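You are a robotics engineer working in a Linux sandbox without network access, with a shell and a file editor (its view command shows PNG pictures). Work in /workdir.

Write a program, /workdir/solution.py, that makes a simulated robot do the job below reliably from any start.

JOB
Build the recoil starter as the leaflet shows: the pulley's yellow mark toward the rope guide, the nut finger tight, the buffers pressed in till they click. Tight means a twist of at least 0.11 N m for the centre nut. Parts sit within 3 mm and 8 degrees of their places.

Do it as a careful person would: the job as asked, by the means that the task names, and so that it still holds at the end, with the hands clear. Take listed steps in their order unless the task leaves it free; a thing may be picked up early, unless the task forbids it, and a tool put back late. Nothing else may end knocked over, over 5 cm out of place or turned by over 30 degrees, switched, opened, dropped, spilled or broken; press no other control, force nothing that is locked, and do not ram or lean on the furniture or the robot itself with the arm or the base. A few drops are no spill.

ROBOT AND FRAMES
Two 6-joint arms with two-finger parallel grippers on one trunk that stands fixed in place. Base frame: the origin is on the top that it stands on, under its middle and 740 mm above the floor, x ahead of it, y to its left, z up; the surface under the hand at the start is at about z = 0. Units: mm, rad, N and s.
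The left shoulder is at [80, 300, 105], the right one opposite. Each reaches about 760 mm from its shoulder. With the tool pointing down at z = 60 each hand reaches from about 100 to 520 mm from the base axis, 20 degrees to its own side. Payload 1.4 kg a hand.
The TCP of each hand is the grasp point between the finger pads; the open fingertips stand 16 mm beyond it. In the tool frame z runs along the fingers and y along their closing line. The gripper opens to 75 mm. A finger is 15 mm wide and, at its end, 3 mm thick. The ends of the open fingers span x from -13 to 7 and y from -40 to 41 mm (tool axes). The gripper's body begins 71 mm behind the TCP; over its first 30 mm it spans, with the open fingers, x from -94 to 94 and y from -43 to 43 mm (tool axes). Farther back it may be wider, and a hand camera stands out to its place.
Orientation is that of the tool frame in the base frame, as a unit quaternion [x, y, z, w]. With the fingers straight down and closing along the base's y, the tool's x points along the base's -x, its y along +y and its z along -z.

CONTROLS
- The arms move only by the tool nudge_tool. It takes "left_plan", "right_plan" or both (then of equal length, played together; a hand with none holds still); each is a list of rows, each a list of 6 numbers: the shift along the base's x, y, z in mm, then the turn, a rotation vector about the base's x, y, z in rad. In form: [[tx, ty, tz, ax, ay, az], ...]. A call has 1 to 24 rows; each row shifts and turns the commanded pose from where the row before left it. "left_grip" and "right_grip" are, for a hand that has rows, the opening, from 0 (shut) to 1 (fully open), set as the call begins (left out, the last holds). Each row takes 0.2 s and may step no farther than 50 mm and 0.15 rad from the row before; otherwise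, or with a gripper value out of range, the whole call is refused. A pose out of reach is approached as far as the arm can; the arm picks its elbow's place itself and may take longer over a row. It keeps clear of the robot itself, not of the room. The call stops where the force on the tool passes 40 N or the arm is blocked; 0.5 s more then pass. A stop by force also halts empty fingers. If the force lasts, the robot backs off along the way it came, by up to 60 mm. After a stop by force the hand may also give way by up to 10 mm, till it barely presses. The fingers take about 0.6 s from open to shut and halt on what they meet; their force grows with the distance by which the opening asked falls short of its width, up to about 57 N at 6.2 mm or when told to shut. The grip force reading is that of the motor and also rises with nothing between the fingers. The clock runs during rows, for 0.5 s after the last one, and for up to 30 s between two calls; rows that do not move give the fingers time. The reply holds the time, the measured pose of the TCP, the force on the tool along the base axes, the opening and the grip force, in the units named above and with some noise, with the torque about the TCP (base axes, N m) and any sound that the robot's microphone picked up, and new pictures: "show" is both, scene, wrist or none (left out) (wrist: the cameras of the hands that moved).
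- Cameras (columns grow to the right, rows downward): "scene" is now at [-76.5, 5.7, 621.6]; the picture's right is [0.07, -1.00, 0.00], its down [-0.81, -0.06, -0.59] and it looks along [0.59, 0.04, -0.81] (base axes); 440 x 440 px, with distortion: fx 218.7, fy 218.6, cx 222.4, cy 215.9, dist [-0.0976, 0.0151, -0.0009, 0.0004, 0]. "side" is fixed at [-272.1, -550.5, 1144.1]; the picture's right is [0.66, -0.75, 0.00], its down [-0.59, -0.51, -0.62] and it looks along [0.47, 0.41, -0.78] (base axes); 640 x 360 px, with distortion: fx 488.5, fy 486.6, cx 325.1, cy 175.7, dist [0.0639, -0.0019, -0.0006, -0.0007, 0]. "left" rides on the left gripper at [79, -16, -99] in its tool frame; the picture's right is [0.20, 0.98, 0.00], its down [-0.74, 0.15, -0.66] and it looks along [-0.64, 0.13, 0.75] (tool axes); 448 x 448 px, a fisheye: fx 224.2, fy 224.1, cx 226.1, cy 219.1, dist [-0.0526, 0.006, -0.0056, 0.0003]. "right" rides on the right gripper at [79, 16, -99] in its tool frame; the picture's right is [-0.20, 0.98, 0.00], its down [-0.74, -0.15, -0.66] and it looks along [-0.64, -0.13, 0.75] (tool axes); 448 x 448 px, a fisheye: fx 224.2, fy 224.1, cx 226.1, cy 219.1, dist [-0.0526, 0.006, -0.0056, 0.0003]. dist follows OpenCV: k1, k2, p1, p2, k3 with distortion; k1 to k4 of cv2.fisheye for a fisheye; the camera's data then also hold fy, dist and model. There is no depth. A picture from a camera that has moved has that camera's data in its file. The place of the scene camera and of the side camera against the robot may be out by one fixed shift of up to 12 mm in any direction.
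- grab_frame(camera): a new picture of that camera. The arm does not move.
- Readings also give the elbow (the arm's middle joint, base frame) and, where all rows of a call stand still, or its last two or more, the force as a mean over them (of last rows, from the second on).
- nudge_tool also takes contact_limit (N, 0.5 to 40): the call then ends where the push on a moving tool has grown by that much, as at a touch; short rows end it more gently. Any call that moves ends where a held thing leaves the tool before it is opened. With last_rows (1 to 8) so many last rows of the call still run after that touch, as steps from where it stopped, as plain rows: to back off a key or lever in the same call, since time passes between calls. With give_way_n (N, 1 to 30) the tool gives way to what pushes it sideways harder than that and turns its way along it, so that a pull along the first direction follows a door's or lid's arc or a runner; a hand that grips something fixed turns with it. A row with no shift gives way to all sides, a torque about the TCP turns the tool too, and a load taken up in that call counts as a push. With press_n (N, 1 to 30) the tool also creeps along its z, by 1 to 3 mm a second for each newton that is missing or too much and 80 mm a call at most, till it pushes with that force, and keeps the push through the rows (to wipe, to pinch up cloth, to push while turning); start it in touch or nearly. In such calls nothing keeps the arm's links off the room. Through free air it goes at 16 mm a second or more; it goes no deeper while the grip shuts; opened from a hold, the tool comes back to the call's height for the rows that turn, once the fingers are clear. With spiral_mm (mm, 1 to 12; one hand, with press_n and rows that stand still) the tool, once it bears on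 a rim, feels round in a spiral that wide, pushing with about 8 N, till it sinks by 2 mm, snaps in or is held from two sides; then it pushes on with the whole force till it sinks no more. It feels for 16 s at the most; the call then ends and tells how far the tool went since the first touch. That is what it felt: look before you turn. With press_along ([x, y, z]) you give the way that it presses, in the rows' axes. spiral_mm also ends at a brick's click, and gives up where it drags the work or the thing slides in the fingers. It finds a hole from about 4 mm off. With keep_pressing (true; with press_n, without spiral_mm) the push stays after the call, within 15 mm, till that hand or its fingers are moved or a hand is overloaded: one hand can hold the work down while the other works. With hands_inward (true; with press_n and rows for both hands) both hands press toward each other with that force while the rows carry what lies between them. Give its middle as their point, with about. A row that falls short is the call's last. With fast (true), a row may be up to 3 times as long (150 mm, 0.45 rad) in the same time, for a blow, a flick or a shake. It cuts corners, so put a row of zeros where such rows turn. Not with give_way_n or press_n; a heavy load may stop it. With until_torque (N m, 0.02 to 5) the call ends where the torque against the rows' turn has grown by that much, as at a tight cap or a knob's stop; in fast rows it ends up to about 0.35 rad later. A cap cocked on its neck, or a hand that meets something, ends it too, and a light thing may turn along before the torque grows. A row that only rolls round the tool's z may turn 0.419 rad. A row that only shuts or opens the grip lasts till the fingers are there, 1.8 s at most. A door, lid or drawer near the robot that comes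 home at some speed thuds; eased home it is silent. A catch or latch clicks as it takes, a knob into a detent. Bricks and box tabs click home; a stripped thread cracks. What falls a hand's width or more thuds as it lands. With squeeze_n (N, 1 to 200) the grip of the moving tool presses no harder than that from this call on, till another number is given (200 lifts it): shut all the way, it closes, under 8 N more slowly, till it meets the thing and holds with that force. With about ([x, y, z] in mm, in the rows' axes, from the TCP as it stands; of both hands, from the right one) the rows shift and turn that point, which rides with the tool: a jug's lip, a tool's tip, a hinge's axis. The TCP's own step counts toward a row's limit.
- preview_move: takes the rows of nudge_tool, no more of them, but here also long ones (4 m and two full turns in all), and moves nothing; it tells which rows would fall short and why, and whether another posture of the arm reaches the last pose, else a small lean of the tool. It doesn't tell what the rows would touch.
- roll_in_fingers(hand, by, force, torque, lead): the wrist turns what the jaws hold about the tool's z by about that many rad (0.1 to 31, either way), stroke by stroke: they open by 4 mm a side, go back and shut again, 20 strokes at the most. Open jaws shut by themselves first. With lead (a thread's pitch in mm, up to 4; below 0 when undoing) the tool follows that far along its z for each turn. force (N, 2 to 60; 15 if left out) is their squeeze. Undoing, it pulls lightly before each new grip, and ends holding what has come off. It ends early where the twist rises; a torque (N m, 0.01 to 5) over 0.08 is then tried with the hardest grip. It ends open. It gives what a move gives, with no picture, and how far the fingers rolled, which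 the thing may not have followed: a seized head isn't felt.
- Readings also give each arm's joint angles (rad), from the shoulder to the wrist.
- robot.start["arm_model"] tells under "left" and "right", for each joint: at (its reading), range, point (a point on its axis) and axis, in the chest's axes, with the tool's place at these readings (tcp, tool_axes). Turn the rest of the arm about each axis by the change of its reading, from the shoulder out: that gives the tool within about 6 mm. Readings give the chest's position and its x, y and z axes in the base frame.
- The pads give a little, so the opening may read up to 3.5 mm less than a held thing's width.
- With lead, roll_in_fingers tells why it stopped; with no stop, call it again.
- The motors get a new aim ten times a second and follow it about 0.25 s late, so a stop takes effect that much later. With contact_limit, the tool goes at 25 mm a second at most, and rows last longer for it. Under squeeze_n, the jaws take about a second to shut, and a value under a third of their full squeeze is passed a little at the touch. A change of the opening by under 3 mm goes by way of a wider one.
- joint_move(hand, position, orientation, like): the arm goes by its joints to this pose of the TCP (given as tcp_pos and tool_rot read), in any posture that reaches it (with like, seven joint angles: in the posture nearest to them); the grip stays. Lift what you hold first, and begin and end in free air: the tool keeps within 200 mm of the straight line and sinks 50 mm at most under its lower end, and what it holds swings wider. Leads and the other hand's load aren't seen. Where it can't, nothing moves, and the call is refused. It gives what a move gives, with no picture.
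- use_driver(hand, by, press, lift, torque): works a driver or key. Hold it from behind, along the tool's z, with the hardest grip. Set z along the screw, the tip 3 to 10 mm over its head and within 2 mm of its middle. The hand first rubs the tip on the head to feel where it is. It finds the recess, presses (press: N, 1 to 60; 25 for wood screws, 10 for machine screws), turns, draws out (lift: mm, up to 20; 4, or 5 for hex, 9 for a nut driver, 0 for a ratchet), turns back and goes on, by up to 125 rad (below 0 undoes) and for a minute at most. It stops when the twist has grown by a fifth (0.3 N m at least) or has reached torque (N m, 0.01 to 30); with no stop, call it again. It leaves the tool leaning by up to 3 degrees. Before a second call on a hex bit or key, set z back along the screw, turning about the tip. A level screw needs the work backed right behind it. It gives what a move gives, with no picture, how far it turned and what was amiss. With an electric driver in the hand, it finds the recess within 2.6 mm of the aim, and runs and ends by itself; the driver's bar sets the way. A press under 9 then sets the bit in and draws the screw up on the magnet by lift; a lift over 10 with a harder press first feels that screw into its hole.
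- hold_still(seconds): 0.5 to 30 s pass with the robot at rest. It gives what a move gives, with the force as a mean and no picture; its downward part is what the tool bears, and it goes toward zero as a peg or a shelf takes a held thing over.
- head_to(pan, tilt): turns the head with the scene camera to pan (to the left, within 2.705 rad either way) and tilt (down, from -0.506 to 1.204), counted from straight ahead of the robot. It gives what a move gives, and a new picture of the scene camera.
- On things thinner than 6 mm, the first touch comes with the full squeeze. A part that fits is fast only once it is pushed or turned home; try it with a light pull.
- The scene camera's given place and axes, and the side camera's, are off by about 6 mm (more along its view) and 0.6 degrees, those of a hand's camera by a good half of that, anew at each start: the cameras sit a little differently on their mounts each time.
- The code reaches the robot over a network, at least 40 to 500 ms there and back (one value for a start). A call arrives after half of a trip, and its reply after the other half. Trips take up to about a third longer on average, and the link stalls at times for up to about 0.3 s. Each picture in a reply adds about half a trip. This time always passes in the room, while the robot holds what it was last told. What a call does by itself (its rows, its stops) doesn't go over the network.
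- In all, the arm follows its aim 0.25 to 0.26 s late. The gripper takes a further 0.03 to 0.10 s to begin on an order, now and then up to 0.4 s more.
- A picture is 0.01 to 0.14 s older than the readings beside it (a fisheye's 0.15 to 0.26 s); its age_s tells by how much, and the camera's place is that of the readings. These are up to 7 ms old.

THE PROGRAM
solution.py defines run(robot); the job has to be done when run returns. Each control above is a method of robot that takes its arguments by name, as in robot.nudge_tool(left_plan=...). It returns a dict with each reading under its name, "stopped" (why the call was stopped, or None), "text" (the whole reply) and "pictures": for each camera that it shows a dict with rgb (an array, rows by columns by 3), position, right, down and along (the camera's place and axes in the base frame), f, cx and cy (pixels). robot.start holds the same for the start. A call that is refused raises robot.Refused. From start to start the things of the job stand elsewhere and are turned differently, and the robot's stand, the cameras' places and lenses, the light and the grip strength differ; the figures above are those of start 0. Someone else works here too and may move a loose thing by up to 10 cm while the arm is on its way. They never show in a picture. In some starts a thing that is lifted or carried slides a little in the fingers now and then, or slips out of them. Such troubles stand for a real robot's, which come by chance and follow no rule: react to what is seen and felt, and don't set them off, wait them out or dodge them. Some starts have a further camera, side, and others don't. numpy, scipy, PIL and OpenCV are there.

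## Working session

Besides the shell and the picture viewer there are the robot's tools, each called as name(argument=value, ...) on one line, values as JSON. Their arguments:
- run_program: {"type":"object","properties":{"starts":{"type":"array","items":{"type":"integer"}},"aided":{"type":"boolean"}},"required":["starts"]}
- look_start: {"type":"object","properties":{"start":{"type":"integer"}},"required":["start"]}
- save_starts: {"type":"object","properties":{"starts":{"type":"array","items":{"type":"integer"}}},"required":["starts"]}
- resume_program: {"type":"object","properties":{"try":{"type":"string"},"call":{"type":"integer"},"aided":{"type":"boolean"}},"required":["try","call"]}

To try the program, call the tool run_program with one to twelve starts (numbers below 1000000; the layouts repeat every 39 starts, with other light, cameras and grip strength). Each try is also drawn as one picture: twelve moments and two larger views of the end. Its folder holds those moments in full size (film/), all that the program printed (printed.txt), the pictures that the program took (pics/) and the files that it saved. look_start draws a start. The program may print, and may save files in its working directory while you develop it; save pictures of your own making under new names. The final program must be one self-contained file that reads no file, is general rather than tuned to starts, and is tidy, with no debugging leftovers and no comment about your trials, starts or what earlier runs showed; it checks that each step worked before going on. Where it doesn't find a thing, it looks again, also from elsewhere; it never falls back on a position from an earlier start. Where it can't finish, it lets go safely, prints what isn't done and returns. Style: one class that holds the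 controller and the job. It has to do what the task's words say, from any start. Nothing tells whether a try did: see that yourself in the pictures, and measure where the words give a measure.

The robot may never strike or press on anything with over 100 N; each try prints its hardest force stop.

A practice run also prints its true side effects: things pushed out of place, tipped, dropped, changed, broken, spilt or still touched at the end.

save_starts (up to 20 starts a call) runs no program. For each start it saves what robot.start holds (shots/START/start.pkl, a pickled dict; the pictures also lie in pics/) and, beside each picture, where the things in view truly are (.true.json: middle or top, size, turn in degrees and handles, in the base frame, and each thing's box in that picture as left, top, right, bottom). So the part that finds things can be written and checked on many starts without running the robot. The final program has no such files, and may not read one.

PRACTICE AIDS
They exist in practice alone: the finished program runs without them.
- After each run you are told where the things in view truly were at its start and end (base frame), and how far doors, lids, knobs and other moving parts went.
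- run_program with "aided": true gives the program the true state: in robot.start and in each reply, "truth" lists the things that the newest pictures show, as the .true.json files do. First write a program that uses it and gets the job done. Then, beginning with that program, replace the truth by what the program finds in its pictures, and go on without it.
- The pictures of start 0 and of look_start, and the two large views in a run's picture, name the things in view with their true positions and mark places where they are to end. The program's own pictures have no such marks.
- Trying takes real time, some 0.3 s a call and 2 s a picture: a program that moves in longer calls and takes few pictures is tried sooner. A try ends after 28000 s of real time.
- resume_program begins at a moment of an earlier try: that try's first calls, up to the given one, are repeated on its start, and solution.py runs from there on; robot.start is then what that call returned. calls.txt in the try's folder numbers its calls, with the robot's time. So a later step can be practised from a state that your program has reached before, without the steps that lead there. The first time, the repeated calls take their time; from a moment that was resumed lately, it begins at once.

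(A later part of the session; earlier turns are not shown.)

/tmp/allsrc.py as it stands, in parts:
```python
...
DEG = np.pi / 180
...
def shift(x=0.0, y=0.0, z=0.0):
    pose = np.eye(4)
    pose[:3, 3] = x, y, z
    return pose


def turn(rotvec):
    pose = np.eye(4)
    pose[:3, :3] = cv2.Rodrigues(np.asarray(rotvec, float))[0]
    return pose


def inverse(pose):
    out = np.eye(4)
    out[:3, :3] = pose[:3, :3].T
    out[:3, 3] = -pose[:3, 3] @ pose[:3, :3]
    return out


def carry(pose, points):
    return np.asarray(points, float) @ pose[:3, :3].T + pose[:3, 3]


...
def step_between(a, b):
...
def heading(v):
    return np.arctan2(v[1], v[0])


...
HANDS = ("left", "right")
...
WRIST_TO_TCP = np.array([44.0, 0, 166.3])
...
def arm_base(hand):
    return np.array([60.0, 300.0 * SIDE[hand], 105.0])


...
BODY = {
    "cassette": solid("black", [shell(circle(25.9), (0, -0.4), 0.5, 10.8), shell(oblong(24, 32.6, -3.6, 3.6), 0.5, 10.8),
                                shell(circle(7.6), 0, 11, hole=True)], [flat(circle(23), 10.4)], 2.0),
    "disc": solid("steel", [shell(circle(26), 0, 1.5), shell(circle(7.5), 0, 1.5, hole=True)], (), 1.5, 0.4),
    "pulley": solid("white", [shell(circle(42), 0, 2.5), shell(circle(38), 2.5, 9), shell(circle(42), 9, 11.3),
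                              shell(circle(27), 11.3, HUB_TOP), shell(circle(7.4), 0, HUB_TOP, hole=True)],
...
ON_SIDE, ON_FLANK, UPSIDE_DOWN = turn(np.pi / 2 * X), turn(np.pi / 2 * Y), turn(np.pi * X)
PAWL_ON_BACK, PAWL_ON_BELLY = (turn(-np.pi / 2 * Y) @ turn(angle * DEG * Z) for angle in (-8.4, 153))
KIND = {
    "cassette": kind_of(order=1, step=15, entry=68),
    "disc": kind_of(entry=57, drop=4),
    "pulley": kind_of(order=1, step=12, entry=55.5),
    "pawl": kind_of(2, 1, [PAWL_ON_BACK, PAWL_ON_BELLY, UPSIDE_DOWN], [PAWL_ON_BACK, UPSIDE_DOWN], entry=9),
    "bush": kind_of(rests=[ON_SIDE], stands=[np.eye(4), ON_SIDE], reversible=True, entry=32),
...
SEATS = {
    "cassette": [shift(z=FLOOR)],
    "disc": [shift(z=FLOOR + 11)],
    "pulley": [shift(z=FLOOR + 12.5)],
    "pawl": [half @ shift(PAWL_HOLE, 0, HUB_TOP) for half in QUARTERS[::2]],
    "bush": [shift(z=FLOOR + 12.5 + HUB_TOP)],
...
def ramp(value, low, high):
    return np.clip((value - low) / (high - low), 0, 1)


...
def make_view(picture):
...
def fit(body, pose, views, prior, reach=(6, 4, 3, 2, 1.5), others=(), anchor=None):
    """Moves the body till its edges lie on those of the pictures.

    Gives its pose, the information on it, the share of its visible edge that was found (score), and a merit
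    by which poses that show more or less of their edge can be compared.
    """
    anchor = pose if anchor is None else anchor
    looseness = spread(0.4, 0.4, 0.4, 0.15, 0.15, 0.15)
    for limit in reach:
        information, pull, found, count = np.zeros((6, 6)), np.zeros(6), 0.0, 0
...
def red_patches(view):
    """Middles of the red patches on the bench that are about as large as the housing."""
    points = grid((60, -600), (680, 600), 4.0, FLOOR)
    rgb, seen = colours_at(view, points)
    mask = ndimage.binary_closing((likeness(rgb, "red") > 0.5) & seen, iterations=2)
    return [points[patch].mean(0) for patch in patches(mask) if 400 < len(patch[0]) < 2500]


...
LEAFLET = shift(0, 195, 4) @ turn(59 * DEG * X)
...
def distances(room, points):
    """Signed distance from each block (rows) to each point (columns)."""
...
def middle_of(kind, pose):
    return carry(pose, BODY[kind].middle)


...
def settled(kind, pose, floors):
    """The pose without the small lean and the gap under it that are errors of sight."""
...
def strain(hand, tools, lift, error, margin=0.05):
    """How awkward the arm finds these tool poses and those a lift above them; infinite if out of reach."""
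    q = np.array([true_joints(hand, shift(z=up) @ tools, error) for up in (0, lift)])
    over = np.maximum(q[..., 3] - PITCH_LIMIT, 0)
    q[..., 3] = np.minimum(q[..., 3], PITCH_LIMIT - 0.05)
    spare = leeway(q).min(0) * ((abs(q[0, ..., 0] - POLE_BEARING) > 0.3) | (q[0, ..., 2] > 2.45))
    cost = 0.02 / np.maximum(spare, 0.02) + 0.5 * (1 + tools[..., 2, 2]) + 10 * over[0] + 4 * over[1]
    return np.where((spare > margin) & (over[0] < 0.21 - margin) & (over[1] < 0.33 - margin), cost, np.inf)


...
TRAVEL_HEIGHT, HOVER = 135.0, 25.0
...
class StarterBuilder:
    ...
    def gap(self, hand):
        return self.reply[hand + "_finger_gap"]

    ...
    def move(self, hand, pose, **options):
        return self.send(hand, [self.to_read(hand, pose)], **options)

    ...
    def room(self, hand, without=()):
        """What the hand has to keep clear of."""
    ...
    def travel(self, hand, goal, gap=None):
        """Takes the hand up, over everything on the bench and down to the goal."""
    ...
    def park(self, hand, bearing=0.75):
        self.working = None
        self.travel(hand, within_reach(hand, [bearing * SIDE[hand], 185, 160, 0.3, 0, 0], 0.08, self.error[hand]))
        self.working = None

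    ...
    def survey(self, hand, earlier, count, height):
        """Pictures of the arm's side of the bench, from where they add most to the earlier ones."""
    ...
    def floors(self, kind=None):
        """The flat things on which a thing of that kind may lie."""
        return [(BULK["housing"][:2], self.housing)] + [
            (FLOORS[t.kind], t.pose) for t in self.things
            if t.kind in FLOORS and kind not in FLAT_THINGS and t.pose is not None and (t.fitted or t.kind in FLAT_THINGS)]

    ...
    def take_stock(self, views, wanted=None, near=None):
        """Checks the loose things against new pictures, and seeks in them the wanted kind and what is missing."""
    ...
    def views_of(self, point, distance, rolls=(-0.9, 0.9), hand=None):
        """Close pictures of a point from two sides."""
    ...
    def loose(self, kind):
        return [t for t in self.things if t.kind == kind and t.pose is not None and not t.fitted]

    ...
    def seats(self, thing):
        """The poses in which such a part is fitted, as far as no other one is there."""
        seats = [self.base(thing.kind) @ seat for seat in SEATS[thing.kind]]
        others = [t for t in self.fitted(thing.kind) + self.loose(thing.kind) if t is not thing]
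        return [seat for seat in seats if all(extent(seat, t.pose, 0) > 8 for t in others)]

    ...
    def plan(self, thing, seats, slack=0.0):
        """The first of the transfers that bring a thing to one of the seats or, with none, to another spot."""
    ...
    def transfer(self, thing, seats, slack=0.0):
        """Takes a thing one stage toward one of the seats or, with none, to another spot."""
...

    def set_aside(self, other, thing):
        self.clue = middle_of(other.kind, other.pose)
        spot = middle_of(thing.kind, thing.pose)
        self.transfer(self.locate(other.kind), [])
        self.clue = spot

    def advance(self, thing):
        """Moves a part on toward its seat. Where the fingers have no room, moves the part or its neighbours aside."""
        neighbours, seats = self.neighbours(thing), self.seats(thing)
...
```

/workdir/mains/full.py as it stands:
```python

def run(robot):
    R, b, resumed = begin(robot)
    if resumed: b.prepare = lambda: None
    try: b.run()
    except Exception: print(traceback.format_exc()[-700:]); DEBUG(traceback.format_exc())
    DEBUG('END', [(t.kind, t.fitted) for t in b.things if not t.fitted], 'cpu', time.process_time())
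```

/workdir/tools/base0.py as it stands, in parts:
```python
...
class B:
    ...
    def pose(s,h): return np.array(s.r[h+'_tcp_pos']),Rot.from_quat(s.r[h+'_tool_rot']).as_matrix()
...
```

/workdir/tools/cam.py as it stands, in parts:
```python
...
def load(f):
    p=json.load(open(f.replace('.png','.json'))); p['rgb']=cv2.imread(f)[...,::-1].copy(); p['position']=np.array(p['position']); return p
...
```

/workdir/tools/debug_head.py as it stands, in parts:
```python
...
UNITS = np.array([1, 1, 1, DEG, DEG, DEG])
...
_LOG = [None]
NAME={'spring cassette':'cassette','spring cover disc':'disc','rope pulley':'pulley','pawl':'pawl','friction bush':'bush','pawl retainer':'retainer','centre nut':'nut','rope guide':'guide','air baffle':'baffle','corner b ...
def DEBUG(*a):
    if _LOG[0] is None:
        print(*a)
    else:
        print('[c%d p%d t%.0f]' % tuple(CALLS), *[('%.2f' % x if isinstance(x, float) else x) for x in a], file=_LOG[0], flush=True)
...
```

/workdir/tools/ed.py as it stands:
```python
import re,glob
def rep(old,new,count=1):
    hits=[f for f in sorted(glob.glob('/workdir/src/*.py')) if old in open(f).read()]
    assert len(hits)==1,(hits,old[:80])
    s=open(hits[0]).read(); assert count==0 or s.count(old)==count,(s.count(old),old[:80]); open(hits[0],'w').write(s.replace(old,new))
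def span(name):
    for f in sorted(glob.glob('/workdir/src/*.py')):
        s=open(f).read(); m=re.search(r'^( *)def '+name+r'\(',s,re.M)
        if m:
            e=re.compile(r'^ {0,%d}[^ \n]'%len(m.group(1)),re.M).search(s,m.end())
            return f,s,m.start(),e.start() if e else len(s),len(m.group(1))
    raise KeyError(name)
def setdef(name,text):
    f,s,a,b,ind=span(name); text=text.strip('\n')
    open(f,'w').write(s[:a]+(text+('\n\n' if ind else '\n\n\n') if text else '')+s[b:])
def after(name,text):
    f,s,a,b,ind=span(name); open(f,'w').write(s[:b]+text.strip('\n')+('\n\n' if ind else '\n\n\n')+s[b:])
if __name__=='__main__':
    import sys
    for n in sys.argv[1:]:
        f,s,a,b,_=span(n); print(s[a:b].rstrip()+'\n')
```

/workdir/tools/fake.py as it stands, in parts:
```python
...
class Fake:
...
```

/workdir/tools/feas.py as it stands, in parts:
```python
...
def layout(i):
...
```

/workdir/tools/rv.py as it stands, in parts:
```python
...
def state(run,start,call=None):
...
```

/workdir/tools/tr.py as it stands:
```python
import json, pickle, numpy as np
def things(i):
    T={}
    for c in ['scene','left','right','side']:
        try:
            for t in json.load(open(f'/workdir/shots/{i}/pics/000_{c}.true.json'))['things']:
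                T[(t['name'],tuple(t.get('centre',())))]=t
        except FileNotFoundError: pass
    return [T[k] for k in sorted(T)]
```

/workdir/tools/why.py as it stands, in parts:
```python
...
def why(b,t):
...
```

```bash
cd /workdir && sleep 200; sort -n /tmp/f0 /tmp/f1 | tail -16 | cut -c1-200; K=pawl ./py tools/feas.py 15; grep -a 'plan' v/log.txt | tail -8 | tr -d ' ' | cut -c1-330
```

```text
23 24s 75
24 65s pawl:PrPrrrr **buffer[554, -261]::there is no way to push the buffer** 264
25 15s 80
26 40s pawl:Plrr 189
27 23s guide:ll buffer:rl 85
28 32s 68
29 10s 62
30 22s nut:rr 80
31 22s bush:lll 84
32 21s 76
33 24s 74
34 120s **nut[201, -100]::there is no way to push the nut** **buffer[129, -298]::there is no way to push the buffer** 363
35 24s guide:ll 87
36 18s 76
37 29s guide:ll buffer:rl 82
38 15s 75
15 33s pawl:llllll 44
[c0p0t0]planpawl10.10[('l',0,'b',0,[0,0,-29],20),('l',42,'l',0,[0,0,63],20),('l',42,'l',21,[39,-33,-23],36.5),('l',2,'s',21,[14,-39,111],36.5)]
[c0p0t0]planpawl10.20[('l',0,'b',2,[-9,-12,53],20),('l',42,'l',2,[-9,-12,53],20),('l',42,'l',21,[39,-33,-23],36.5),('l',2,'s',21,[14,-39,111],36.5)]
[c0p0t0]planpawl10.40[('l',0,'b',2,[-9,-12,53],20),('l',44,'l',2,[-5,-14,69],20),('l',44,'l',21,[49,-7,5],36.5),('l',2,'s',21,[14,-39,111],36.5)]
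[c0p0t0]planpawl10.30[('l',0,'b',2,[-5,-14,69],20),('l',44,'l',2,[-5,-14,69],20),('l',44,'l',21,[49,-7,5],36.5),('l',2,'s',21,[14,-39,111],36.5)]
[c0p0t0]planpawl11.20[('l',0,'b',2,[-5,-14,69],20),('l',39,'l',2,[-15,1,-2],20),('l',39,'l',22,[-24,-40,-112],36.5),('l',2,'s',22,[14,-43,110],36.5)]
[c0p0t0]planpawl7.30[('l',0,'b',22,[-24,-40,-112],36.5),('l',2,'s',22,[14,-43,110],36.5)]
[c0p0t0]planpawl11.50[('r',0,'b',4,[-15,2,-8],20),('r',59,'l',4,[1,15,-94],16),('l',59,'l',29,[-15,35,-51],36.5),('l',1,'s',29,[29,-47,-53],36.5)]
[c0p0t0]planpawl7.50[('l',0,'b',29,[-15,35,-51],36.5),('l',1,'s',29,[29,-47,-53],36.5)]
```

```bash
cd /workdir && grep -a 'vetoed' v/log.txt | head -12 | cut -c1-200; cat > /tmp/a.py <<'E'
from why import *
import feas, dev
dev._LOG[0]=open('v/log2.txt','w')
b=feas.layout(15)
for k in ('cassette','disc','pulley'):
    t=b.loose(k)[0]; t.pose=b.seats(t)[0]; t.fitted=True
t=b.loose('pawl')[0]; w=b.plan(t,b.seats(t)); b.travel(w.hand,shift(z=HOVER)@w.target@w.grasp); t.pose=w.rest
print(t.pose[:3,3],b.housing[:3,3]); p=settled('pawl',t.pose,b.floors('pawl')); print(step_between(t.pose,p))
why(b,t)
E
./py /tmp/a.py | cut -c1-250
```

```text
[c0 p0 t0]    vetoed left [249.87 237.06  28.22] [ 39.04 -33.37 -22.81] the arm would meet the robot
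[c0 p0 t0]    vetoed left [249.55 237.19  27.71] [ 41.33 -35.84 -22.8 ] the arm would meet the robot
[c0 p0 t0]    vetoed left [250.35 236.85  28.88] [ 35.96 -30.26 -22.71] the arm would meet the robot
[c0 p0 t0]    vetoed left [247.3  233.75  28.22] [49.15 -7.36  5.01] the arm would meet the robot
[c0 p0 t0]    vetoed left [246.96 233.76  27.71] [52.19 -6.82  5.6 ] the arm would meet the robot
[c0 p0 t0]    vetoed left [247.83 233.72  28.88] [45.1  -7.92  4.25] the arm would meet the robot
[258.02 222.4   22.36] [324.67 146.7    0.  ]
[0.   0.   0.04 0.   0.   0.  ]
pawl [262. 227.  22.] y [0.56 0.82 0.15] z [-0.82  0.57  0.  ] low 18.0
   left 22:0.2/4.4@housing0 21:0.3/4.2@housing0 20:0.3/4.0@housing0 0:0.0/2.7@housing0 2:0.1/2.7@housing0 5:0.1/1.5@housing2
   right
```

```bash
cd /workdir && cat > /tmp/e.py <<'E'
from ed import *
rep('''    cost = 0.02 / np.maximum(spare, 0.02) + 0.5 * (1 + tools[..., 2, 2]) + 10 * over[0] + 4 * over[1]
''','''    reach = np.linalg.norm((tools[..., :3, 3] - tools[..., :3, :3] @ WRIST_TO_TCP - arm_base(hand))[..., :2], axis=-1)
    cost = 0.02 / np.maximum(spare, 0.02) + 0.5 * (1 + tools[..., 2, 2]) + 10 * over[0] + 4 * over[1] + 1.5 * ramp(reach, 140, 115)
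''')
setdef('set_aside','''
    def set_aside(self, other, thing):
        there, spot = (middle_of(t.kind, t.pose) for t in (other, thing))
        self.take_stock(self.views_of(there, 45 + 0.5 * BODY[other.kind].radius), other.kind, there)
        for found in [t for t in self.loose(other.kind) if t.fresh and np.linalg.norm(middle_of(t.kind, t.pose) - there) < 30][:1]:
            self.transfer(found, [])
        self.clue = spot
''')
E
./py /tmp/e.py; ./py tools/ed.py ramp; cat > tools/feas.py <<'E'
"""./py tools/feas.py [starts]: plans the whole job on true layouts, with a fake robot; MOVE=n: n randomly moved things"""
from rv import *
from tr import things
from fake import Fake
import dev
def layout(i):
    R=Fake(i); R.r['text']=''; b=StarterBuilder(R); b.reply=R.r
    for h in HANDS: b.park(h,0); b.park(h)
    p=red_patches(make_view(R.start['pictures']['scene']))[0]
    T=things(i); b.housing=shift(290 if p[0]<305 else 340,p[1])@turn(-90*DEG*Z); b.leaflet=b.leaflet[1:4]
    for t in T:
        if 'leaflet' in t['name'] and i!=16: b.leaflet=[inverse(b.housing)@shift(*t['centre'][:2])@turn(t['yaw']*DEG*Z)@shift(0,-292)@LEAFLET]
    if i==16: b.housing=pickle.load(open('/workdir/runs/040_start16/survey.pkl','rb'))['state']['housing']
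    b.hands=list(HANDS)
    for t in T:
        k=NAME.get(t['name'])
        if not k: continue
        x=next((x for x in b.things if x.kind==k and x.pose is None),None)
        if x is None: continue
        ti,y=t['tilt'],t['yaw']*DEG
        if ti<45: pose=turn(y*Z)
        elif ti>135: pose=turn(y*Z)@UPSIDE_DOWN
        elif k=='pawl': pose=PAWL_ON_BACK; pose=turn((y+np.pi-heading(pose[:,1]))*Z)@pose
        elif k=='nut': pose=KIND[k].rests[1]; pose=turn((y-heading(pose[:,1]))*Z)@pose
        else: pose=turn(y*Z)@ON_SIDE
        pose=pose.copy(); pose[:3,3]=0; pose[:3,3]=np.array(t['centre'])-middle_of(k,pose); x.pose=pose; x.score=.8; x.fresh=True
    return b
def rig(b):
    b.story=''; b.take_stock=lambda *a:None; b.views_of=lambda *a:[]
    def grip(t,way):
        b.travel(way.hand,shift(z=HOVER)@t.pose@way.grasp,way.gaps[0])
        b.held=SimpleNamespace(part=t,hand=way.hand,pose=inverse(way.grasp),gap=0,width=way.width); b.reply[way.hand+'_finger_gap']=way.width
    def put(way):
        t=b.held.part
        try: b.travel(way.hand,shift(z=KIND[t.kind].entry+16 if way.role=='seat' else HOVER)@way.target@way.grasp)
        finally: b.held=None
        t.pose=way.rest; t.fitted=way.role=='seat'; b.story+=way.hand[0] if t.kind==b.now else '(%s)'%t.kind
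    push=b.push
    def pushed(t,g):
        push(t,g); b.story+='P' if g>0 else 'Q'; m=shift(*middle_of(t.kind,t.pose)); t.pose=m@turn(np.random.normal(0,.5)*Z)@inverse(m)@t.pose
    b.grip=grip; b.insert=b.set_down=put; b.push=pushed
def one(b,t):
    b.story=''; b.now=k=t.kind; at=middle_of(k,t.pose)[:2].round().astype(int).tolist(); bad=0
    for n in range(10):
        try: b.advance(t)
        except Trouble as e:
            b.story+='!'; bad+=1; b.held=None
            if bad>2: return [f'**{k}{at}:{b.story}:{e}**']
        if t.fitted: return [f'{k}{at}:{b.story}']*(n>(k=='pawl'))
    return [f'**{k}{at}:{b.story}:loop**']
def play(i,kinds=None,move=None):
    b=layout(i); rig(b); out=[]
    for k in SEATS:
        for t in b.loose(k):
            if not kinds or k in kinds:
                if move is not None:
                    for _ in range(200):
                        a=move.uniform(0,7); m=shift(*middle_of(k,t.pose)); p=m@shift(*carry(turn(a*Z),move.uniform(30,100)*X))@turn(move.normal(0,.4)*Z)@inverse(m)@t.pose
                        p=shift(z=-carry(p,BODY[k].corners)[:,2].min())@p
                        if distances(b.room(None,[t]),middle_of(k,p)[None])[1:].min()>BODY[k].radius+3: t.pose=p; break
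                out+=one(b,t)
            if not t.fitted: t.pose=None; t.pose=b.seats(t)[0]; t.fitted=True
    return out+[b.robot.previews]
if __name__=='__main__':
    dev._LOG[0]=open('v/log.txt','w'); K=os.environ.get('K'); M=os.environ.get('MOVE')
    for i in map(int,sys.argv[1:]) if sys.argv[1:] else range(39):
        t=time.time(); DEBUG('START',i)
        if M: r=np.random.default_rng(i); o=play(i%39,[r.choice(list(SEATS)+['pawl','pawl'])],r)
        else: o=play(i,K and K.split(','))
        print(i,'%.0fs'%(time.time()-t),*o,flush=True)
E
cat > /tmp/a.py <<'E'
from rv import *
import feas
for r,s in ((41,5),(41,8),(41,9),(41,14),(41,15),(41,34),(41,3)):
    b=feas.layout(s); a=state(r,s,200); print(s,b.housing[:2,3],a.housing[:2,3],step_between(a.leaflet[0],b.leaflet[0])/UNITS)
E
./py /tmp/a.py
```

```text
def ramp(value, low, high):
    return np.clip((value - low) / (high - low), 0, 1)

5 [340.   -77.15] [328.2  -58.71] [-28.46 -10.64  -0.29   0.11   0.27  -0.96]
8 [340.    45.25] [324.75  37.44] [-26.2   -7.5   -0.53  -1.12   0.16  -2.38]
9 [ 340.   -159.98] [ 330.88 -164.66] [ 0.95 -0.15  0.22 -1.1   0.08 -0.22]
14 [340.   -47.17] [344.85 -63.51] [-28.68  -8.48  -0.23  -0.01   0.07   0.52]
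15 [340.   141.02] [324.67 146.7 ] [-26.59  -0.64  -0.14   0.15  -0.42  -0.61]
34 [ 290.   -117.01] [ 274.14 -109.24] [-4.09  0.58  0.52 -0.88  0.63  0.88]
3 [340.   351.88] [358.66 339.59] [-19.    -5.39  -0.15  -0.73  -0.24  -3.04]
```

```bash
cd /workdir && ./build mains/full.py && rm -rf data/src_run42 && cp -r src data/src_run42 && ./py -c "import dev" && K=guide ./py tools/feas.py 2 && (nohup sh -c 'MOVE=1 timeout 2400 ./py tools/feas.py $(seq 100 400)' > /tmp/m0 2>&1 &) && (nohup sh -c 'timeout 2400 ./py tools/feas.py 34 24 11 27 35 37 3 7 15 16 1 0 12 26 13 31' > /tmp/m1 2>&1 &) ; sleep 20; cat /tmp/m0
```

```text
2291 solution.py
2 1s 8
100 7s 21
```

run_program(starts=[156,40,46,10,52,55,60,63,66,69,70,73], aided=true)

```text
start 156: the program ran to its end; ended at 2316 s after 1200 calls; force stops 0; side effects: none; picture: runs/042_start156/film.png
truly, at the start (base frame, mm): spring cassette middle [176.0, 130.0, 6.0], turned -106.0 degrees; spring cover disc middle [292.0, 203.0, 19.0], turned -60.0 degrees; rope pulley middle [407.0, 304.0, 13.0], turned 180.0 degrees; pawl middle [208.0, 5.0, 4.0], turned -99.0 degrees; pawl middle [173.0, -7.0, 4.0], turned 96.0 degrees; friction bush middle [490.0, 20.0, 5.0], turned 124.0 degrees; pawl retainer middle [290.0, 344.0, 6.0], turned 61.0 degrees; rope guide middle [432.0, 173.0, 9.0], turned -143.0 degrees; air baffle middle [439.0, -154.0, 8.0], turned -81.0 degrees; centre nut middle [380.0, -323.0, 6.0], turned -130.0 degrees; corner buffer middle [443.0, 36.0, 11.0], turned 110.0 degrees; corner buffer middle [359.0, -116.0, 9.0], turned -29.0 degrees; corner buffer middle [508.0, 82.0, 11.0], turned 66.0 degrees; corner buffer middle [433.0, -21.0, 11.0], turned 104.0 degrees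; shim board middle [292.0, 203.0, 9.0], turned -60.0 degrees; starter parts board middle [249.0, -227.0, 12.0], turned -95.0 degrees
truly, at the end (base frame, mm): spring cassette middle [340.0, 37.0, 28.0], turned -90.0 degrees; spring cover disc middle [340.0, 40.0, 34.0], turned 120.0 degrees; rope pulley middle [340.0, 40.0, 48.0], turned -90.0 degrees; pawl middle [346.0, 24.0, 58.0], turned -87.0 degrees; pawl middle [334.0, 57.0, 58.0], turned 90.0 degrees; friction bush middle [340.0, 40.0, 62.0], turned 141.0 degrees; pawl retainer middle [340.0, 40.0, 73.0], turned 19.0 degrees; rope guide middle [276.0, 40.0, 43.0], turned 90.0 degrees; air baffle middle [340.0, 40.0, 60.0], turned -91.0 degrees; centre nut middle [340.0, 40.0, 85.0], turned -78.0 degrees; corner buffer middle [392.0, 92.0, 56.0], turned 107.0 degrees; corner buffer middle [392.0, -12.0, 56.0], turned 155.0 degrees; corner buffer middle [288.0, -12.0, 56.0], turned 41.0 degrees; corner buffer middle [288.0, 92.0, 56.0], turned -14.0 degrees; cylinder barrel middle [255.0, -428.0, 30.0], turned -90.0 degrees; new piston middle [250.0, -520.0, 18.0], turned -90.0 degrees

start 40: the program ran to its end; ended at 2959 s after 1773 calls; force stops 0; side effects: none; picture: runs/042_start40/film.png
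truly, at the start (base frame, mm): spring cassette middle [407.0, 71.0, 6.0], turned 119.0 degrees; spring cover disc middle [230.0, 34.0, 19.0], turned -83.0 degrees; rope pulley middle [546.0, 136.0, 13.0], turned -102.0 degrees; pawl middle [128.0, -213.0, 4.0], turned -83.0 degrees; pawl middle [136.0, -118.0, 4.0], turned 92.0 degrees; friction bush middle [369.0, -360.0, 7.0], turned -106.0 degrees; pawl retainer middle [336.0, 211.0, 6.0], turned -176.0 degrees; rope guide middle [254.0, 154.0, 9.0], turned 104.0 degrees; air baffle middle [437.0, -356.0, 8.0], turned 93.0 degrees; centre nut middle [459.0, -184.0, 6.0], turned -116.0 degrees; corner buffer middle [507.0, -191.0, 11.0], turned -135.0 degrees; corner buffer middle [460.0, -87.0, 11.0], turned -54.0 degrees; corner buffer middle [221.0, -236.0, 11.0], turned -9.0 degrees; corner buffer middle [116.0, -496.0, 11.0], turned 31.0 degrees; starter parts board middle [275.0, -385.0, 12.0], turned -90.0 degrees; starter leaflet middle [639.0, -150.0, 133.0], turned -88.0 degrees
truly, at the end (base frame, mm): spring cassette middle [340.0, -164.0, 28.0], turned -93.0 degrees; spring cover disc middle [341.0, -160.0, 34.0], turned -153.0 degrees; rope pulley middle [340.0, -160.0, 48.0], turned -172.0 degrees; pawl middle [325.0, -168.0, 58.0], turned -170.0 degrees; pawl middle [355.0, -152.0, 58.0], turned 11.0 degrees; friction bush middle [340.0, -160.0, 62.0], turned -104.0 degrees; pawl retainer middle [340.0, -161.0, 73.0], turned -85.0 degrees; rope guide middle [254.0, 154.0, 9.0], turned 104.0 degrees; air baffle middle [437.0, -357.0, 8.0], turned 93.0 degrees; centre nut middle [340.0, -160.0, 85.0], turned 78.0 degrees; corner buffer middle [507.0, -191.0, 11.0], turned -135.0 degrees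; corner buffer middle [460.0, -87.0, 11.0], turned -54.0 degrees; corner buffer middle [221.0, -236.0, 11.0], turned -9.0 degrees; corner buffer middle [116.0, -496.0, 11.0], turned 31.0 degrees; starter parts board middle [275.0, -385.0, 12.0], turned -90.0 degrees; cylinder barrel middle [255.0, -628.0, 30.0], turned -90.0 degrees
Not finished: no nut is to be found. Still to be fitted: nut, guide, baffle, buffer.

start 46: the program ran to its end; ended at 2061 s after 1172 calls; force stops 0; side effects: none; picture: runs/042_start46/film.png
truly, at the start (base frame, mm): spring cassette middle [225.0, 172.0, 6.0], turned -132.0 degrees; spring cover disc middle [315.0, -7.0, 19.0], turned -76.0 degrees; rope pulley middle [340.0, 155.0, 13.0], turned 34.0 degrees; pawl middle [154.0, -194.0, 4.0], turned 69.0 degrees; pawl middle [119.0, -462.0, 4.0], turned 54.0 degrees; friction bush middle [135.0, -317.0, 5.0], turned -140.0 degrees; pawl retainer middle [444.0, 28.0, 6.0], turned 36.0 degrees; rope guide middle [377.0, -352.0, 9.0], turned 40.0 degrees; air baffle middle [465.0, -476.0, 8.0], turned 72.0 degrees; centre nut middle [343.0, -432.0, 6.0], turned -171.0 degrees; corner buffer middle [476.0, -103.0, 11.0], turned -4.0 degrees; corner buffer middle [381.0, -259.0, 11.0], turned 156.0 degrees; corner buffer middle [168.0, -59.0, 11.0], turned 29.0 degrees; corner buffer middle [479.0, -177.0, 11.0], turned 8.0 degrees; starter parts board middle [229.0, -383.0, 12.0], turned -83.0 degrees; starter leaflet middle [633.0, -119.0, 133.0], turned -87.0 degrees
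truly, at the end (base frame, mm): spring cassette middle [340.0, -164.0, 28.0], turned -90.0 degrees; spring cover disc middle [340.0, -160.0, 34.0], turned -160.0 degrees; rope pulley middle [340.0, -160.0, 48.0], turned -90.0 degrees; pawl middle [334.0, -144.0, 58.0], turned 92.0 degrees; pawl middle [346.0, -177.0, 58.0], turned -91.0 degrees; friction bush middle [340.0, -160.0, 62.0], turned -176.0 degrees; pawl retainer middle [340.0, -161.0, 73.0], turned 154.0 degrees; rope guide middle [276.0, -160.0, 43.0], turned 90.0 degrees; air baffle middle [340.0, -160.0, 60.0], turned 91.0 degrees; centre nut middle [340.0, -160.0, 85.0], turned -45.0 degrees; corner buffer middle [392.0, -212.0, 56.0], turned -13.0 degrees; corner buffer middle [392.0, -108.0, 56.0], turned 29.0 degrees; corner buffer middle [288.0, -212.0, 56.0], turned -121.0 degrees; corner buffer middle [288.0, -108.0, 56.0], turned -124.0 degrees; starter parts board middle [229.0, -383.0, 12.0], turned -83.0 degrees; cylinder barrel middle [255.0, -628.0, 30.0], turned -90.0 degrees

start 10: the program ran to its end; ended at 2844 s after 1863 calls; force stops 0; side effects: none; picture: runs/042_start10/film.png
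truly, at the start (base frame, mm): spring cassette middle [405.0, 342.0, 6.0], turned 111.0 degrees; spring cover disc middle [198.0, 302.0, 19.0], turned -113.0 degrees; rope pulley middle [377.0, 446.0, 13.0], turned 97.0 degrees; pawl middle [148.0, 132.0, 4.0], turned 146.0 degrees; pawl middle [182.0, 52.0, 4.0], turned 178.0 degrees; friction bush middle [137.0, -30.0, 5.0], turned 73.0 degrees; pawl retainer middle [195.0, 458.0, 6.0], turned -25.0 degrees; rope guide middle [436.0, 247.0, 9.0], turned -8.0 degrees; air baffle middle [398.0, -117.0, 8.0], turned -82.0 degrees; centre nut middle [316.0, -131.0, 6.0], turned 111.0 degrees; corner buffer middle [62.0, -118.0, 11.0], turned -158.0 degrees; corner buffer middle [396.0, 251.0, 11.0], turned 162.0 degrees; corner buffer middle [455.0, 144.0, 11.0], turned 124.0 degrees; corner buffer middle [270.0, 39.0, 11.0], turned -135.0 degrees; base gasket middle [400.0, -360.0, 19.0], turned -90.0 degrees; gasket board middle [400.0, -405.0, 9.0], turned -90.0 degrees
truly, at the end (base frame, mm): spring cassette middle [290.0, 136.0, 28.0], turned -91.0 degrees; spring cover disc middle [290.0, 140.0, 34.0], turned 75.0 degrees; rope pulley middle [290.0, 140.0, 48.0], turned -90.0 degrees; pawl middle [284.0, 157.0, 58.0], turned 90.0 degrees; pawl middle [296.0, 123.0, 58.0], turned -88.0 degrees; friction bush middle [290.0, 140.0, 62.0], turned 123.0 degrees; pawl retainer middle [290.0, 140.0, 73.0], turned -38.0 degrees; rope guide middle [226.0, 140.0, 43.0], turned -89.0 degrees; air baffle middle [289.0, 139.0, 60.0], turned 0.0 degrees; centre nut middle [290.0, 140.0, 85.0], turned 78.0 degrees; corner buffer middle [342.0, 88.0, 56.0], turned -59.0 degrees; corner buffer middle [238.0, 192.0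, 56.0], turned 138.0 degrees; corner buffer middle [238.0, 88.0, 56.0], turned 106.0 degrees; corner buffer middle [342.0, 192.0, 56.0], turned -1.0 degrees; new piston middle [200.0, -420.0, 18.0], turned -90.0 degrees; piston pin middle [195.0, -492.0, 16.0], turned -90.0 degrees

start 52: the program ran to its end; ended at 2239 s after 1246 calls; force stops 0; side effects: none; picture: runs/042_start52/film.png
truly, at the start (base frame, mm): spring cassette middle [349.0, 369.0, 6.0], turned 100.0 degrees; spring cover disc middle [202.0, 220.0, 19.0], turned -83.0 degrees; rope pulley middle [454.0, 312.0, 13.0], turned 61.0 degrees; pawl middle [380.0, 125.0, 4.0], turned -146.0 degrees; pawl middle [336.0, -368.0, 4.0], turned 45.0 degrees; friction bush middle [440.0, -186.0, 8.0], turned 101.0 degrees; pawl retainer middle [332.0, 221.0, 6.0], turned -75.0 degrees; rope guide middle [458.0, 226.0, 9.0], turned 86.0 degrees; air baffle middle [390.0, -148.0, 8.0], turned -67.0 degrees; centre nut middle [144.0, -204.0, 6.0], turned 112.0 degrees; corner buffer middle [79.0, 98.0, 11.0], turned 180.0 degrees; corner buffer middle [168.0, 80.0, 9.0], turned -42.0 degrees; corner buffer middle [129.0, -93.0, 11.0], turned 139.0 degrees; corner buffer middle [432.0, 7.0, 11.0], turned -155.0 degrees; base gasket middle [400.0, -460.0, 19.0], turned -90.0 degrees; starter parts board middle [225.0, -185.0, 12.0], turned -90.0 degrees
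truly, at the end (base frame, mm): spring cassette middle [290.0, 37.0, 28.0], turned -90.0 degrees; spring cover disc middle [290.0, 40.0, 34.0], turned -47.0 degrees; rope pulley middle [290.0, 40.0, 48.0], turned -90.0 degrees; pawl middle [296.0, 22.0, 58.0], turned -90.0 degrees; pawl retainer middle [290.0, 40.0, 73.0], turned -91.0 degrees; rope guide middle [226.0, 40.0, 43.0], turned -89.0 degrees; air baffle middle [290.0, 40.0, 60.0], turned 0.0 degrees; centre nut middle [290.0, 40.0, 85.0], turned 131.0 degrees; corner buffer middle [342.0, -12.0, 56.0], turned -117.0 degrees; corner buffer middle [238.0, -12.0, 56.0], turned -132.0 degrees; corner buffer middle [342.0, 92.0, 56.0], turned 165.0 degrees; corner buffer middle [238.0, 92.0, 56.0], turned 173.0 degrees; cylinder barrel middle [205.0, -428.0, 30.0], turned -90.0 degrees; new piston middle [200.0, -520.0, 18.0], turned -90.0 degrees; cylinder head middle [295.0, -515.0, 11.0], turned -90.0 degrees; piston pin middle [195.0, -592.0, 16.0], turned -90.0 degrees

start 55: the program ran to its end; ended at 1304 s after 760 calls; force stops 0; side effects: none; picture: runs/042_start55/film.png
truly, at the start (base frame, mm): spring cassette middle [252.0, -187.0, 6.0], turned -128.0 degrees; spring cover disc middle [177.0, -16.0, 19.0], turned -48.0 degrees; rope pulley middle [184.0, 169.0, 13.0], turned 75.0 degrees; pawl middle [330.0, -246.0, 4.0], turned -153.0 degrees; pawl middle [606.0, -379.0, 4.0], turned -94.0 degrees; friction bush middle [557.0, -273.0, 5.0], turned -104.0 degrees; pawl retainer middle [99.0, -92.0, 6.0], turned 176.0 degrees; rope guide middle [249.0, 58.0, 9.0], turned 38.0 degrees; air baffle middle [642.0, -218.0, 8.0], turned -46.0 degrees; centre nut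 middle [443.0, -399.0, 6.0], turned 72.0 degrees; corner buffer middle [345.0, -401.0, 11.0], turned -112.0 degrees; corner buffer middle [467.0, 39.0, 11.0], turned -152.0 degrees; corner buffer middle [530.0, -97.0, 11.0], turned 133.0 degrees; corner buffer middle [584.0, -338.0, 11.0], turned 95.0 degrees; starter parts board middle [467.0, -290.0, 12.0], turned -45.0 degrees; cylinder barrel middle [624.0, -476.0, 30.0], turned -45.0 degrees
truly, at the end (base frame, mm): spring cassette middle [356.0, -87.0, 28.0], turned -45.0 degrees; spring cover disc middle [354.0, -85.0, 34.0], turned -33.0 degrees; rope pulley middle [353.0, -85.0, 48.0], turned -45.0 degrees; pawl middle [337.0, -77.0, 58.0], turned 138.0 degrees; pawl middle [434.0, -516.0, 4.0], turned 121.0 degrees; friction bush middle [557.0, -273.0, 5.0], turned -104.0 degrees; pawl retainer middle [99.0, -92.0, 6.0], turned 176.0 degrees; rope guide middle [249.0, 58.0, 9.0], turned 38.0 degrees; air baffle middle [642.0, -218.0, 8.0], turned -46.0 degrees; centre nut middle [443.0, -399.0, 6.0], turned 72.0 degrees; corner buffer middle [345.0, -401.0, 11.0], turned -112.0 degrees; corner buffer middle [467.0, 39.0, 11.0], turned -152.0 degrees; corner buffer middle [530.0, -97.0, 11.0], turned 133.0 degrees; corner buffer middle [584.0, -338.0, 11.0], turned 95.0 degrees; starter parts board middle [467.0, -290.0, 12.0], turned -45.0 degrees; shim board middle [175.0, -17.0, 9.0], turned -47.0 degrees
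Not finished: the pawl does not come to sit right. Still to be fitted: pawl, bush, retainer, nut, guide, baffle, buffer.

start 60: the program ran to its end; ended at 2140 s after 1240 calls; force stops 0; side effects: none; picture: runs/042_start60/film.png
truly, at the start (base frame, mm): spring cassette middle [152.0, 185.0, 6.0], turned 92.0 degrees; spring cover disc middle [324.0, 146.0, 19.0], turned -87.0 degrees; rope pulley middle [331.0, 367.0, 13.0], turned 25.0 degrees; pawl middle [383.0, -269.0, 4.0], turned -81.0 degrees; pawl middle [134.0, 113.0, 4.0], turned 119.0 degrees; friction bush middle [359.0, -199.0, 5.0], turned 49.0 degrees; pawl retainer middle [152.0, 14.0, 6.0], turned -19.0 degrees; rope guide middle [432.0, -52.0, 9.0], turned 128.0 degrees; air baffle middle [513.0, -278.0, 8.0], turned -153.0 degrees; centre nut middle [207.0, -220.0, 7.0], turned -90.0 degrees; corner buffer middle [396.0, 118.0, 11.0], turned -103.0 degrees; corner buffer middle [483.0, -41.0, 11.0], turned -107.0 degrees; corner buffer middle [218.0, 23.0, 11.0], turned -48.0 degrees; corner buffer middle [93.0, -165.0, 11.0], turned 172.0 degrees; starter parts board middle [275.0, -235.0, 12.0], turned -90.0 degrees; shim board middle [324.0, 146.0, 9.0], turned -87.0 degrees
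truly, at the end (base frame, mm): spring cassette middle [340.0, -14.0, 28.0], turned -90.0 degrees; spring cover disc middle [340.0, -10.0, 34.0], turned -58.0 degrees; rope pulley middle [340.0, -10.0, 48.0], turned -90.0 degrees; pawl middle [333.0, 7.0, 58.0], turned 90.0 degrees; pawl middle [346.0, -26.0, 58.0], turned -87.0 degrees; pawl retainer middle [340.0, -10.0, 73.0], turned -65.0 degrees; rope guide middle [276.0, -10.0, 43.0], turned -89.0 degrees; air baffle middle [341.0, -10.0, 60.0], turned -90.0 degrees; centre nut middle [340.0, -10.0, 85.0], turned -76.0 degrees; corner buffer middle [288.0, 42.0, 56.0], turned -115.0 degrees; corner buffer middle [288.0, -62.0, 56.0], turned 131.0 degrees; corner buffer middle [392.0, 42.0, 56.0], turned -176.0 degrees; corner buffer middle [392.0, -62.0, 56.0], turned 28.0 degrees; cylinder barrel middle [255.0, -478.0, 30.0], turned -90.0 degrees; new piston middle [250.0, -570.0, 18.0], turned -90.0 degrees; cylinder head middle [345.0, -565.0, 11.0], turned -90.0 degrees

start 63: the program ran to its end; ended at 2076 s after 1274 calls; force stops 0; side effects: none; picture: runs/042_start63/film.png
truly, at the start (base frame, mm): spring cassette middle [468.0, 40.0, 6.0], turned -8.0 degrees; spring cover disc middle [318.0, 122.0, 19.0], turned -93.0 degrees; rope pulley middle [453.0, 255.0, 13.0], turned -122.0 degrees; pawl middle [483.0, -21.0, 4.0], turned -74.0 degrees; pawl middle [148.0, -300.0, 4.0], turned -84.0 degrees; friction bush middle [442.0, -59.0, 5.0], turned 156.0 degrees; pawl retainer middle [125.0, 105.0, 6.0], turned 171.0 degrees; rope guide middle [200.0, 72.0, 9.0], turned -122.0 degrees; air baffle middle [431.0, -266.0, 8.0], turned -90.0 degrees; centre nut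 middle [409.0, -172.0, 6.0], turned 169.0 degrees; corner buffer middle [183.0, -228.0, 11.0], turned -145.0 degrees; corner buffer middle [554.0, -261.0, 11.0], turned -106.0 degrees; corner buffer middle [134.0, -243.0, 11.0], turned -56.0 degrees; corner buffer middle [380.0, -439.0, 11.0], turned 175.0 degrees; starter parts board middle [275.0, -285.0, 12.0], turned -90.0 degrees; shim board middle [318.0, 122.0, 9.0], turned -93.0 degrees
truly, at the end (base frame, mm): spring cassette middle [340.0, -63.0, 28.0], turned -89.0 degrees; spring cover disc middle [340.0, -60.0, 34.0], turned -139.0 degrees; rope pulley middle [340.0, -60.0, 48.0], turned -90.0 degrees; pawl middle [346.0, -76.0, 58.0], turned -87.0 degrees; pawl middle [334.0, -43.0, 58.0], turned 90.0 degrees; pawl retainer middle [341.0, -60.0, 73.0], turned 113.0 degrees; rope guide middle [276.0, -60.0, 43.0], turned -91.0 degrees; air baffle middle [340.0, -60.0, 60.0], turned -89.0 degrees; centre nut middle [340.0, -60.0, 85.0], turned 107.0 degrees; corner buffer middle [288.0, -112.0, 56.0], turned 73.0 degrees; corner buffer middle [392.0, -112.0, 56.0], turned -72.0 degrees; corner buffer middle [288.0, -8.0, 56.0], turned 96.0 degrees; corner buffer middle [392.0, -8.0, 56.0], turned -122.0 degrees; cylinder barrel middle [255.0, -528.0, 30.0], turned -90.0 degrees; starter parts board middle [275.0, -285.0, 12.0], turned -90.0 degrees; new piston middle [250.0, -620.0, 18.0], turned -90.0 degrees

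start 66: the program ran to its end; ended at 3238 s after 1622 calls; force stops 0; side effects: none; picture: runs/042_start66/film.png
truly, at the start (base frame, mm): spring cassette middle [254.0, 430.0, 6.0], turned -7.0 degrees; spring cover disc middle [259.0, 254.0, 19.0], turned -125.0 degrees; rope pulley middle [479.0, 161.0, 13.0], turned 6.0 degrees; pawl middle [130.0, 49.0, 4.0], turned -96.0 degrees; pawl middle [189.0, 125.0, 4.0], turned -79.0 degrees; pawl retainer middle [456.0, 327.0, 6.0], turned 119.0 degrees; rope guide middle [162.0, 277.0, 9.0], turned -29.0 degrees; air baffle middle [439.0, -198.0, 13.0], turned 10.0 degrees; centre nut middle [379.0, -156.0, 17.0], turned 136.0 degrees; corner buffer middle [463.0, 74.0, 11.0], turned 151.0 degrees; corner buffer middle [199.0, -18.0, 11.0], turned -164.0 degrees; corner buffer middle [400.0, -84.0, 11.0], turned 139.0 degrees; corner buffer middle [33.0, -75.0, 11.0], turned 162.0 degrees; base gasket middle [450.0, -410.0, 19.0], turned -90.0 degrees; shim board middle [259.0, 254.0, 9.0], turned -125.0 degrees; cylinder barrel middle [255.0, -378.0, 30.0], turned -90.0 degrees
truly, at the end (base frame, mm): spring cassette middle [340.0, 87.0, 28.0], turned -90.0 degrees; spring cover disc middle [340.0, 90.0, 34.0], turned -107.0 degrees; rope pulley middle [340.0, 90.0, 48.0], turned -89.0 degrees; pawl middle [333.0, 106.0, 58.0], turned 90.0 degrees; pawl middle [346.0, 73.0, 58.0], turned -89.0 degrees; pawl retainer middle [339.0, 90.0, 73.0], turned 67.0 degrees; rope guide middle [276.0, 90.0, 43.0], turned -90.0 degrees; air baffle middle [340.0, 91.0, 60.0], turned -90.0 degrees; centre nut middle [340.0, 90.0, 85.0], turned -60.0 degrees; corner buffer middle [288.0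, 142.0, 56.0], turned 140.0 degrees; corner buffer middle [392.0, 142.0, 56.0], turned 102.0 degrees; corner buffer middle [288.0, 38.0, 56.0], turned 151.0 degrees; corner buffer middle [392.0, 38.0, 56.0], turned 125.0 degrees; cylinder barrel middle [255.0, -378.0, 30.0], turned -90.0 degrees; new piston middle [250.0, -470.0, 18.0], turned -90.0 degrees; piston pin middle [245.0, -542.0, 16.0], turned -90.0 degrees

start 69: the program ran to its end; ended at 1839 s after 923 calls; force stops 0; side effects: none; picture: runs/042_start69/film.png
truly, at the start (base frame, mm): spring cassette middle [241.0, 365.0, 6.0], turned -27.0 degrees; spring cover disc middle [368.0, 263.0, 19.0], turned -61.0 degrees; rope pulley middle [416.0, 413.0, 13.0], turned 38.0 degrees; pawl middle [236.0, 3.0, 4.0], turned 139.0 degrees; pawl middle [424.0, -86.0, 4.0], turned 130.0 degrees; friction bush middle [346.0, -129.0, 5.0], turned -52.0 degrees; pawl retainer middle [128.0, 134.0, 6.0], turned 65.0 degrees; rope guide middle [183.0, 197.0, 9.0], turned 19.0 degrees; air baffle middle [443.0, -207.0, 8.0], turned -108.0 degrees; centre nut middle [409.0, -254.0, 10.0], turned 43.0 degrees; corner buffer middle [270.0, 231.0, 11.0], turned 99.0 degrees; corner buffer middle [466.0, 42.0, 11.0], turned 98.0 degrees; corner buffer middle [214.0, 62.0, 11.0], turned -104.0 degrees; corner buffer middle [182.0, -191.0, 11.0], turned 114.0 degrees; shim board middle [368.0, 263.0, 9.0], turned -61.0 degrees; base gasket middle [450.0, -460.0, 19.0], turned -90.0 degrees
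truly, at the end (base frame, mm): spring cassette middle [340.0, 36.0, 28.0], turned -90.0 degrees; spring cover disc middle [340.0, 40.0, 34.0], turned -30.0 degrees; rope pulley middle [340.0, 40.0, 48.0], turned -90.0 degrees; pawl middle [276.0, -160.0, 22.0], turned -98.0 degrees; pawl middle [346.0, 24.0, 58.0], turned -87.0 degrees; friction bush middle [136.0, -70.0, 5.0], turned -28.0 degrees; pawl retainer middle [128.0, 134.0, 6.0], turned 65.0 degrees; rope guide middle [183.0, 197.0, 9.0], turned 19.0 degrees; air baffle middle [443.0, -207.0, 8.0], turned -108.0 degrees; centre nut middle [409.0, -254.0, 10.0], turned 43.0 degrees; corner buffer middle [270.0, 231.0, 11.0], turned 99.0 degrees; corner buffer middle [466.0, 42.0, 11.0], turned 98.0 degrees; corner buffer middle [214.0, 62.0, 11.0], turned -104.0 degrees; corner buffer middle [182.0, -191.0, 11.0], turned 114.0 degrees; cylinder barrel middle [255.0, -428.0, 30.0], turned -90.0 degrees; new piston middle [250.0, -520.0, 18.0], turned -90.0 degrees
Not finished: the pawl does not come to sit right. Still to be fitted: pawl, bush, retainer, nut, guide, baffle, buffer.

start 70: the program ran to its end; ended at 1473 s after 861 calls; force stops 0; side effects: none; picture: runs/042_start70/film.png
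truly, at the start (base frame, mm): spring cassette middle [154.0, 228.0, 6.0], turned 119.0 degrees; spring cover disc middle [126.0, 114.0, 19.0], turned -73.0 degrees; rope pulley middle [326.0, 355.0, 13.0], turned 178.0 degrees; pawl middle [424.0, 47.0, 4.0], turned 1.0 degrees; pawl middle [113.0, -105.0, 4.0], turned -46.0 degrees; friction bush middle [194.0, -89.0, 9.0], turned 0.0 degrees; pawl retainer middle [392.0, -59.0, 6.0], turned -67.0 degrees; rope guide middle [352.0, 187.0, 9.0], turned 112.0 degrees; air baffle middle [394.0, -205.0, 8.0], turned -174.0 degrees; centre nut middle [350.0, -262.0, 8.0], turned 166.0 degrees; corner buffer middle [410.0, -377.0, 11.0], turned 152.0 degrees; corner buffer middle [203.0, -313.0, 11.0], turned -52.0 degrees; corner buffer middle [449.0, -62.0, 11.0], turned 106.0 degrees; corner buffer middle [150.0, -15.0, 11.0], turned 28.0 degrees; base gasket middle [400.0, -460.0, 19.0], turned -90.0 degrees; starter parts board middle [225.0, -185.0, 12.0], turned -90.0 degrees
truly, at the end (base frame, mm): spring cassette middle [289.0, 36.0, 28.0], turned -90.0 degrees; spring cover disc middle [290.0, 40.0, 34.0], turned -16.0 degrees; rope pulley middle [290.0, 40.0, 48.0], turned -90.0 degrees; pawl middle [296.0, 23.0, 58.0], turned -88.0 degrees; pawl middle [284.0, 57.0, 58.0], turned 89.0 degrees; friction bush middle [290.0, 40.0, 62.0], turned -16.0 degrees; pawl retainer middle [290.0, 41.0, 73.0], turned -53.0 degrees; rope guide middle [352.0, 187.0, 9.0], turned 112.0 degrees; air baffle middle [394.0, -205.0, 8.0], turned -174.0 degrees; centre nut middle [350.0, -262.0, 8.0], turned 166.0 degrees; corner buffer middle [410.0, -377.0, 11.0], turned 152.0 degrees; corner buffer middle [203.0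, -313.0, 11.0], turned -52.0 degrees; corner buffer middle [449.0, -62.0, 11.0], turned 106.0 degrees; corner buffer middle [150.0, -15.0, 11.0], turned 28.0 degrees; cylinder barrel middle [205.0, -428.0, 30.0], turned -90.0 degrees; new piston middle [200.0, -520.0, 18.0], turned -90.0 degrees
Not finished: there is no way to take the nut. Still to be fitted: nut, guide, baffle, buffer.

start 73: the program ran to its end; ended at 2258 s after 1317 calls; force stops 0; side effects: none; picture: runs/042_start73/film.png
truly, at the start (base frame, mm): spring cassette middle [176.0, 207.0, 6.0], turned 113.0 degrees; spring cover disc middle [119.0, 7.0, 19.0], turned -114.0 degrees; rope pulley middle [330.0, 116.0, 13.0], turned 97.0 degrees; pawl middle [406.0, -49.0, 4.0], turned -8.0 degrees; pawl middle [96.0, -65.0, 4.0], turned -100.0 degrees; friction bush middle [282.0, -439.0, 5.0], turned -176.0 degrees; pawl retainer middle [407.0, -12.0, 6.0], turned 41.0 degrees; rope guide middle [432.0, -118.0, 9.0], turned -37.0 degrees; air baffle middle [404.0, -320.0, 8.0], turned -79.0 degrees; centre nut middle [201.0, -100.0, 6.0], turned -75.0 degrees; corner buffer middle [186.0, -224.0, 11.0], turned -153.0 degrees; corner buffer middle [204.0, 7.0, 11.0], turned -5.0 degrees; corner buffer middle [401.0, -190.0, 11.0], turned -108.0 degrees; corner buffer middle [129.0, -298.0, 11.0], turned 88.0 degrees; starter parts board middle [225.0, -335.0, 12.0], turned -90.0 degrees; starter leaflet middle [597.0, -136.0, 133.0], turned -90.0 degrees
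truly, at the end (base frame, mm): spring cassette middle [290.0, -113.0, 28.0], turned -91.0 degrees; spring cover disc middle [290.0, -110.0, 34.0], turned -23.0 degrees; rope pulley middle [290.0, -110.0, 48.0], turned -90.0 degrees; pawl middle [296.0, -128.0, 58.0], turned -91.0 degrees; pawl middle [284.0, -93.0, 58.0], turned 90.0 degrees; friction bush middle [290.0, -110.0, 62.0], turned 15.0 degrees; pawl retainer middle [290.0, -110.0, 73.0], turned -119.0 degrees; rope guide middle [226.0, -110.0, 43.0], turned 91.0 degrees; air baffle middle [290.0, -110.0, 60.0], turned 0.0 degrees; centre nut middle [290.0, -110.0, 85.0], turned 117.0 degrees; corner buffer middle [238.0, -58.0, 56.0], turned 33.0 degrees; corner buffer middle [238.0, -162.0, 56.0], turned -153.0 degrees; corner buffer middle [342.0, -162.0, 56.0], turned -115.0 degrees; corner buffer middle [342.0, -58.0, 56.0], turned 176.0 degrees; starter parts board middle [225.0, -335.0, 12.0], turned -90.0 degrees; cylinder barrel middle [205.0, -578.0, 30.0], turned -90.0 degrees
```

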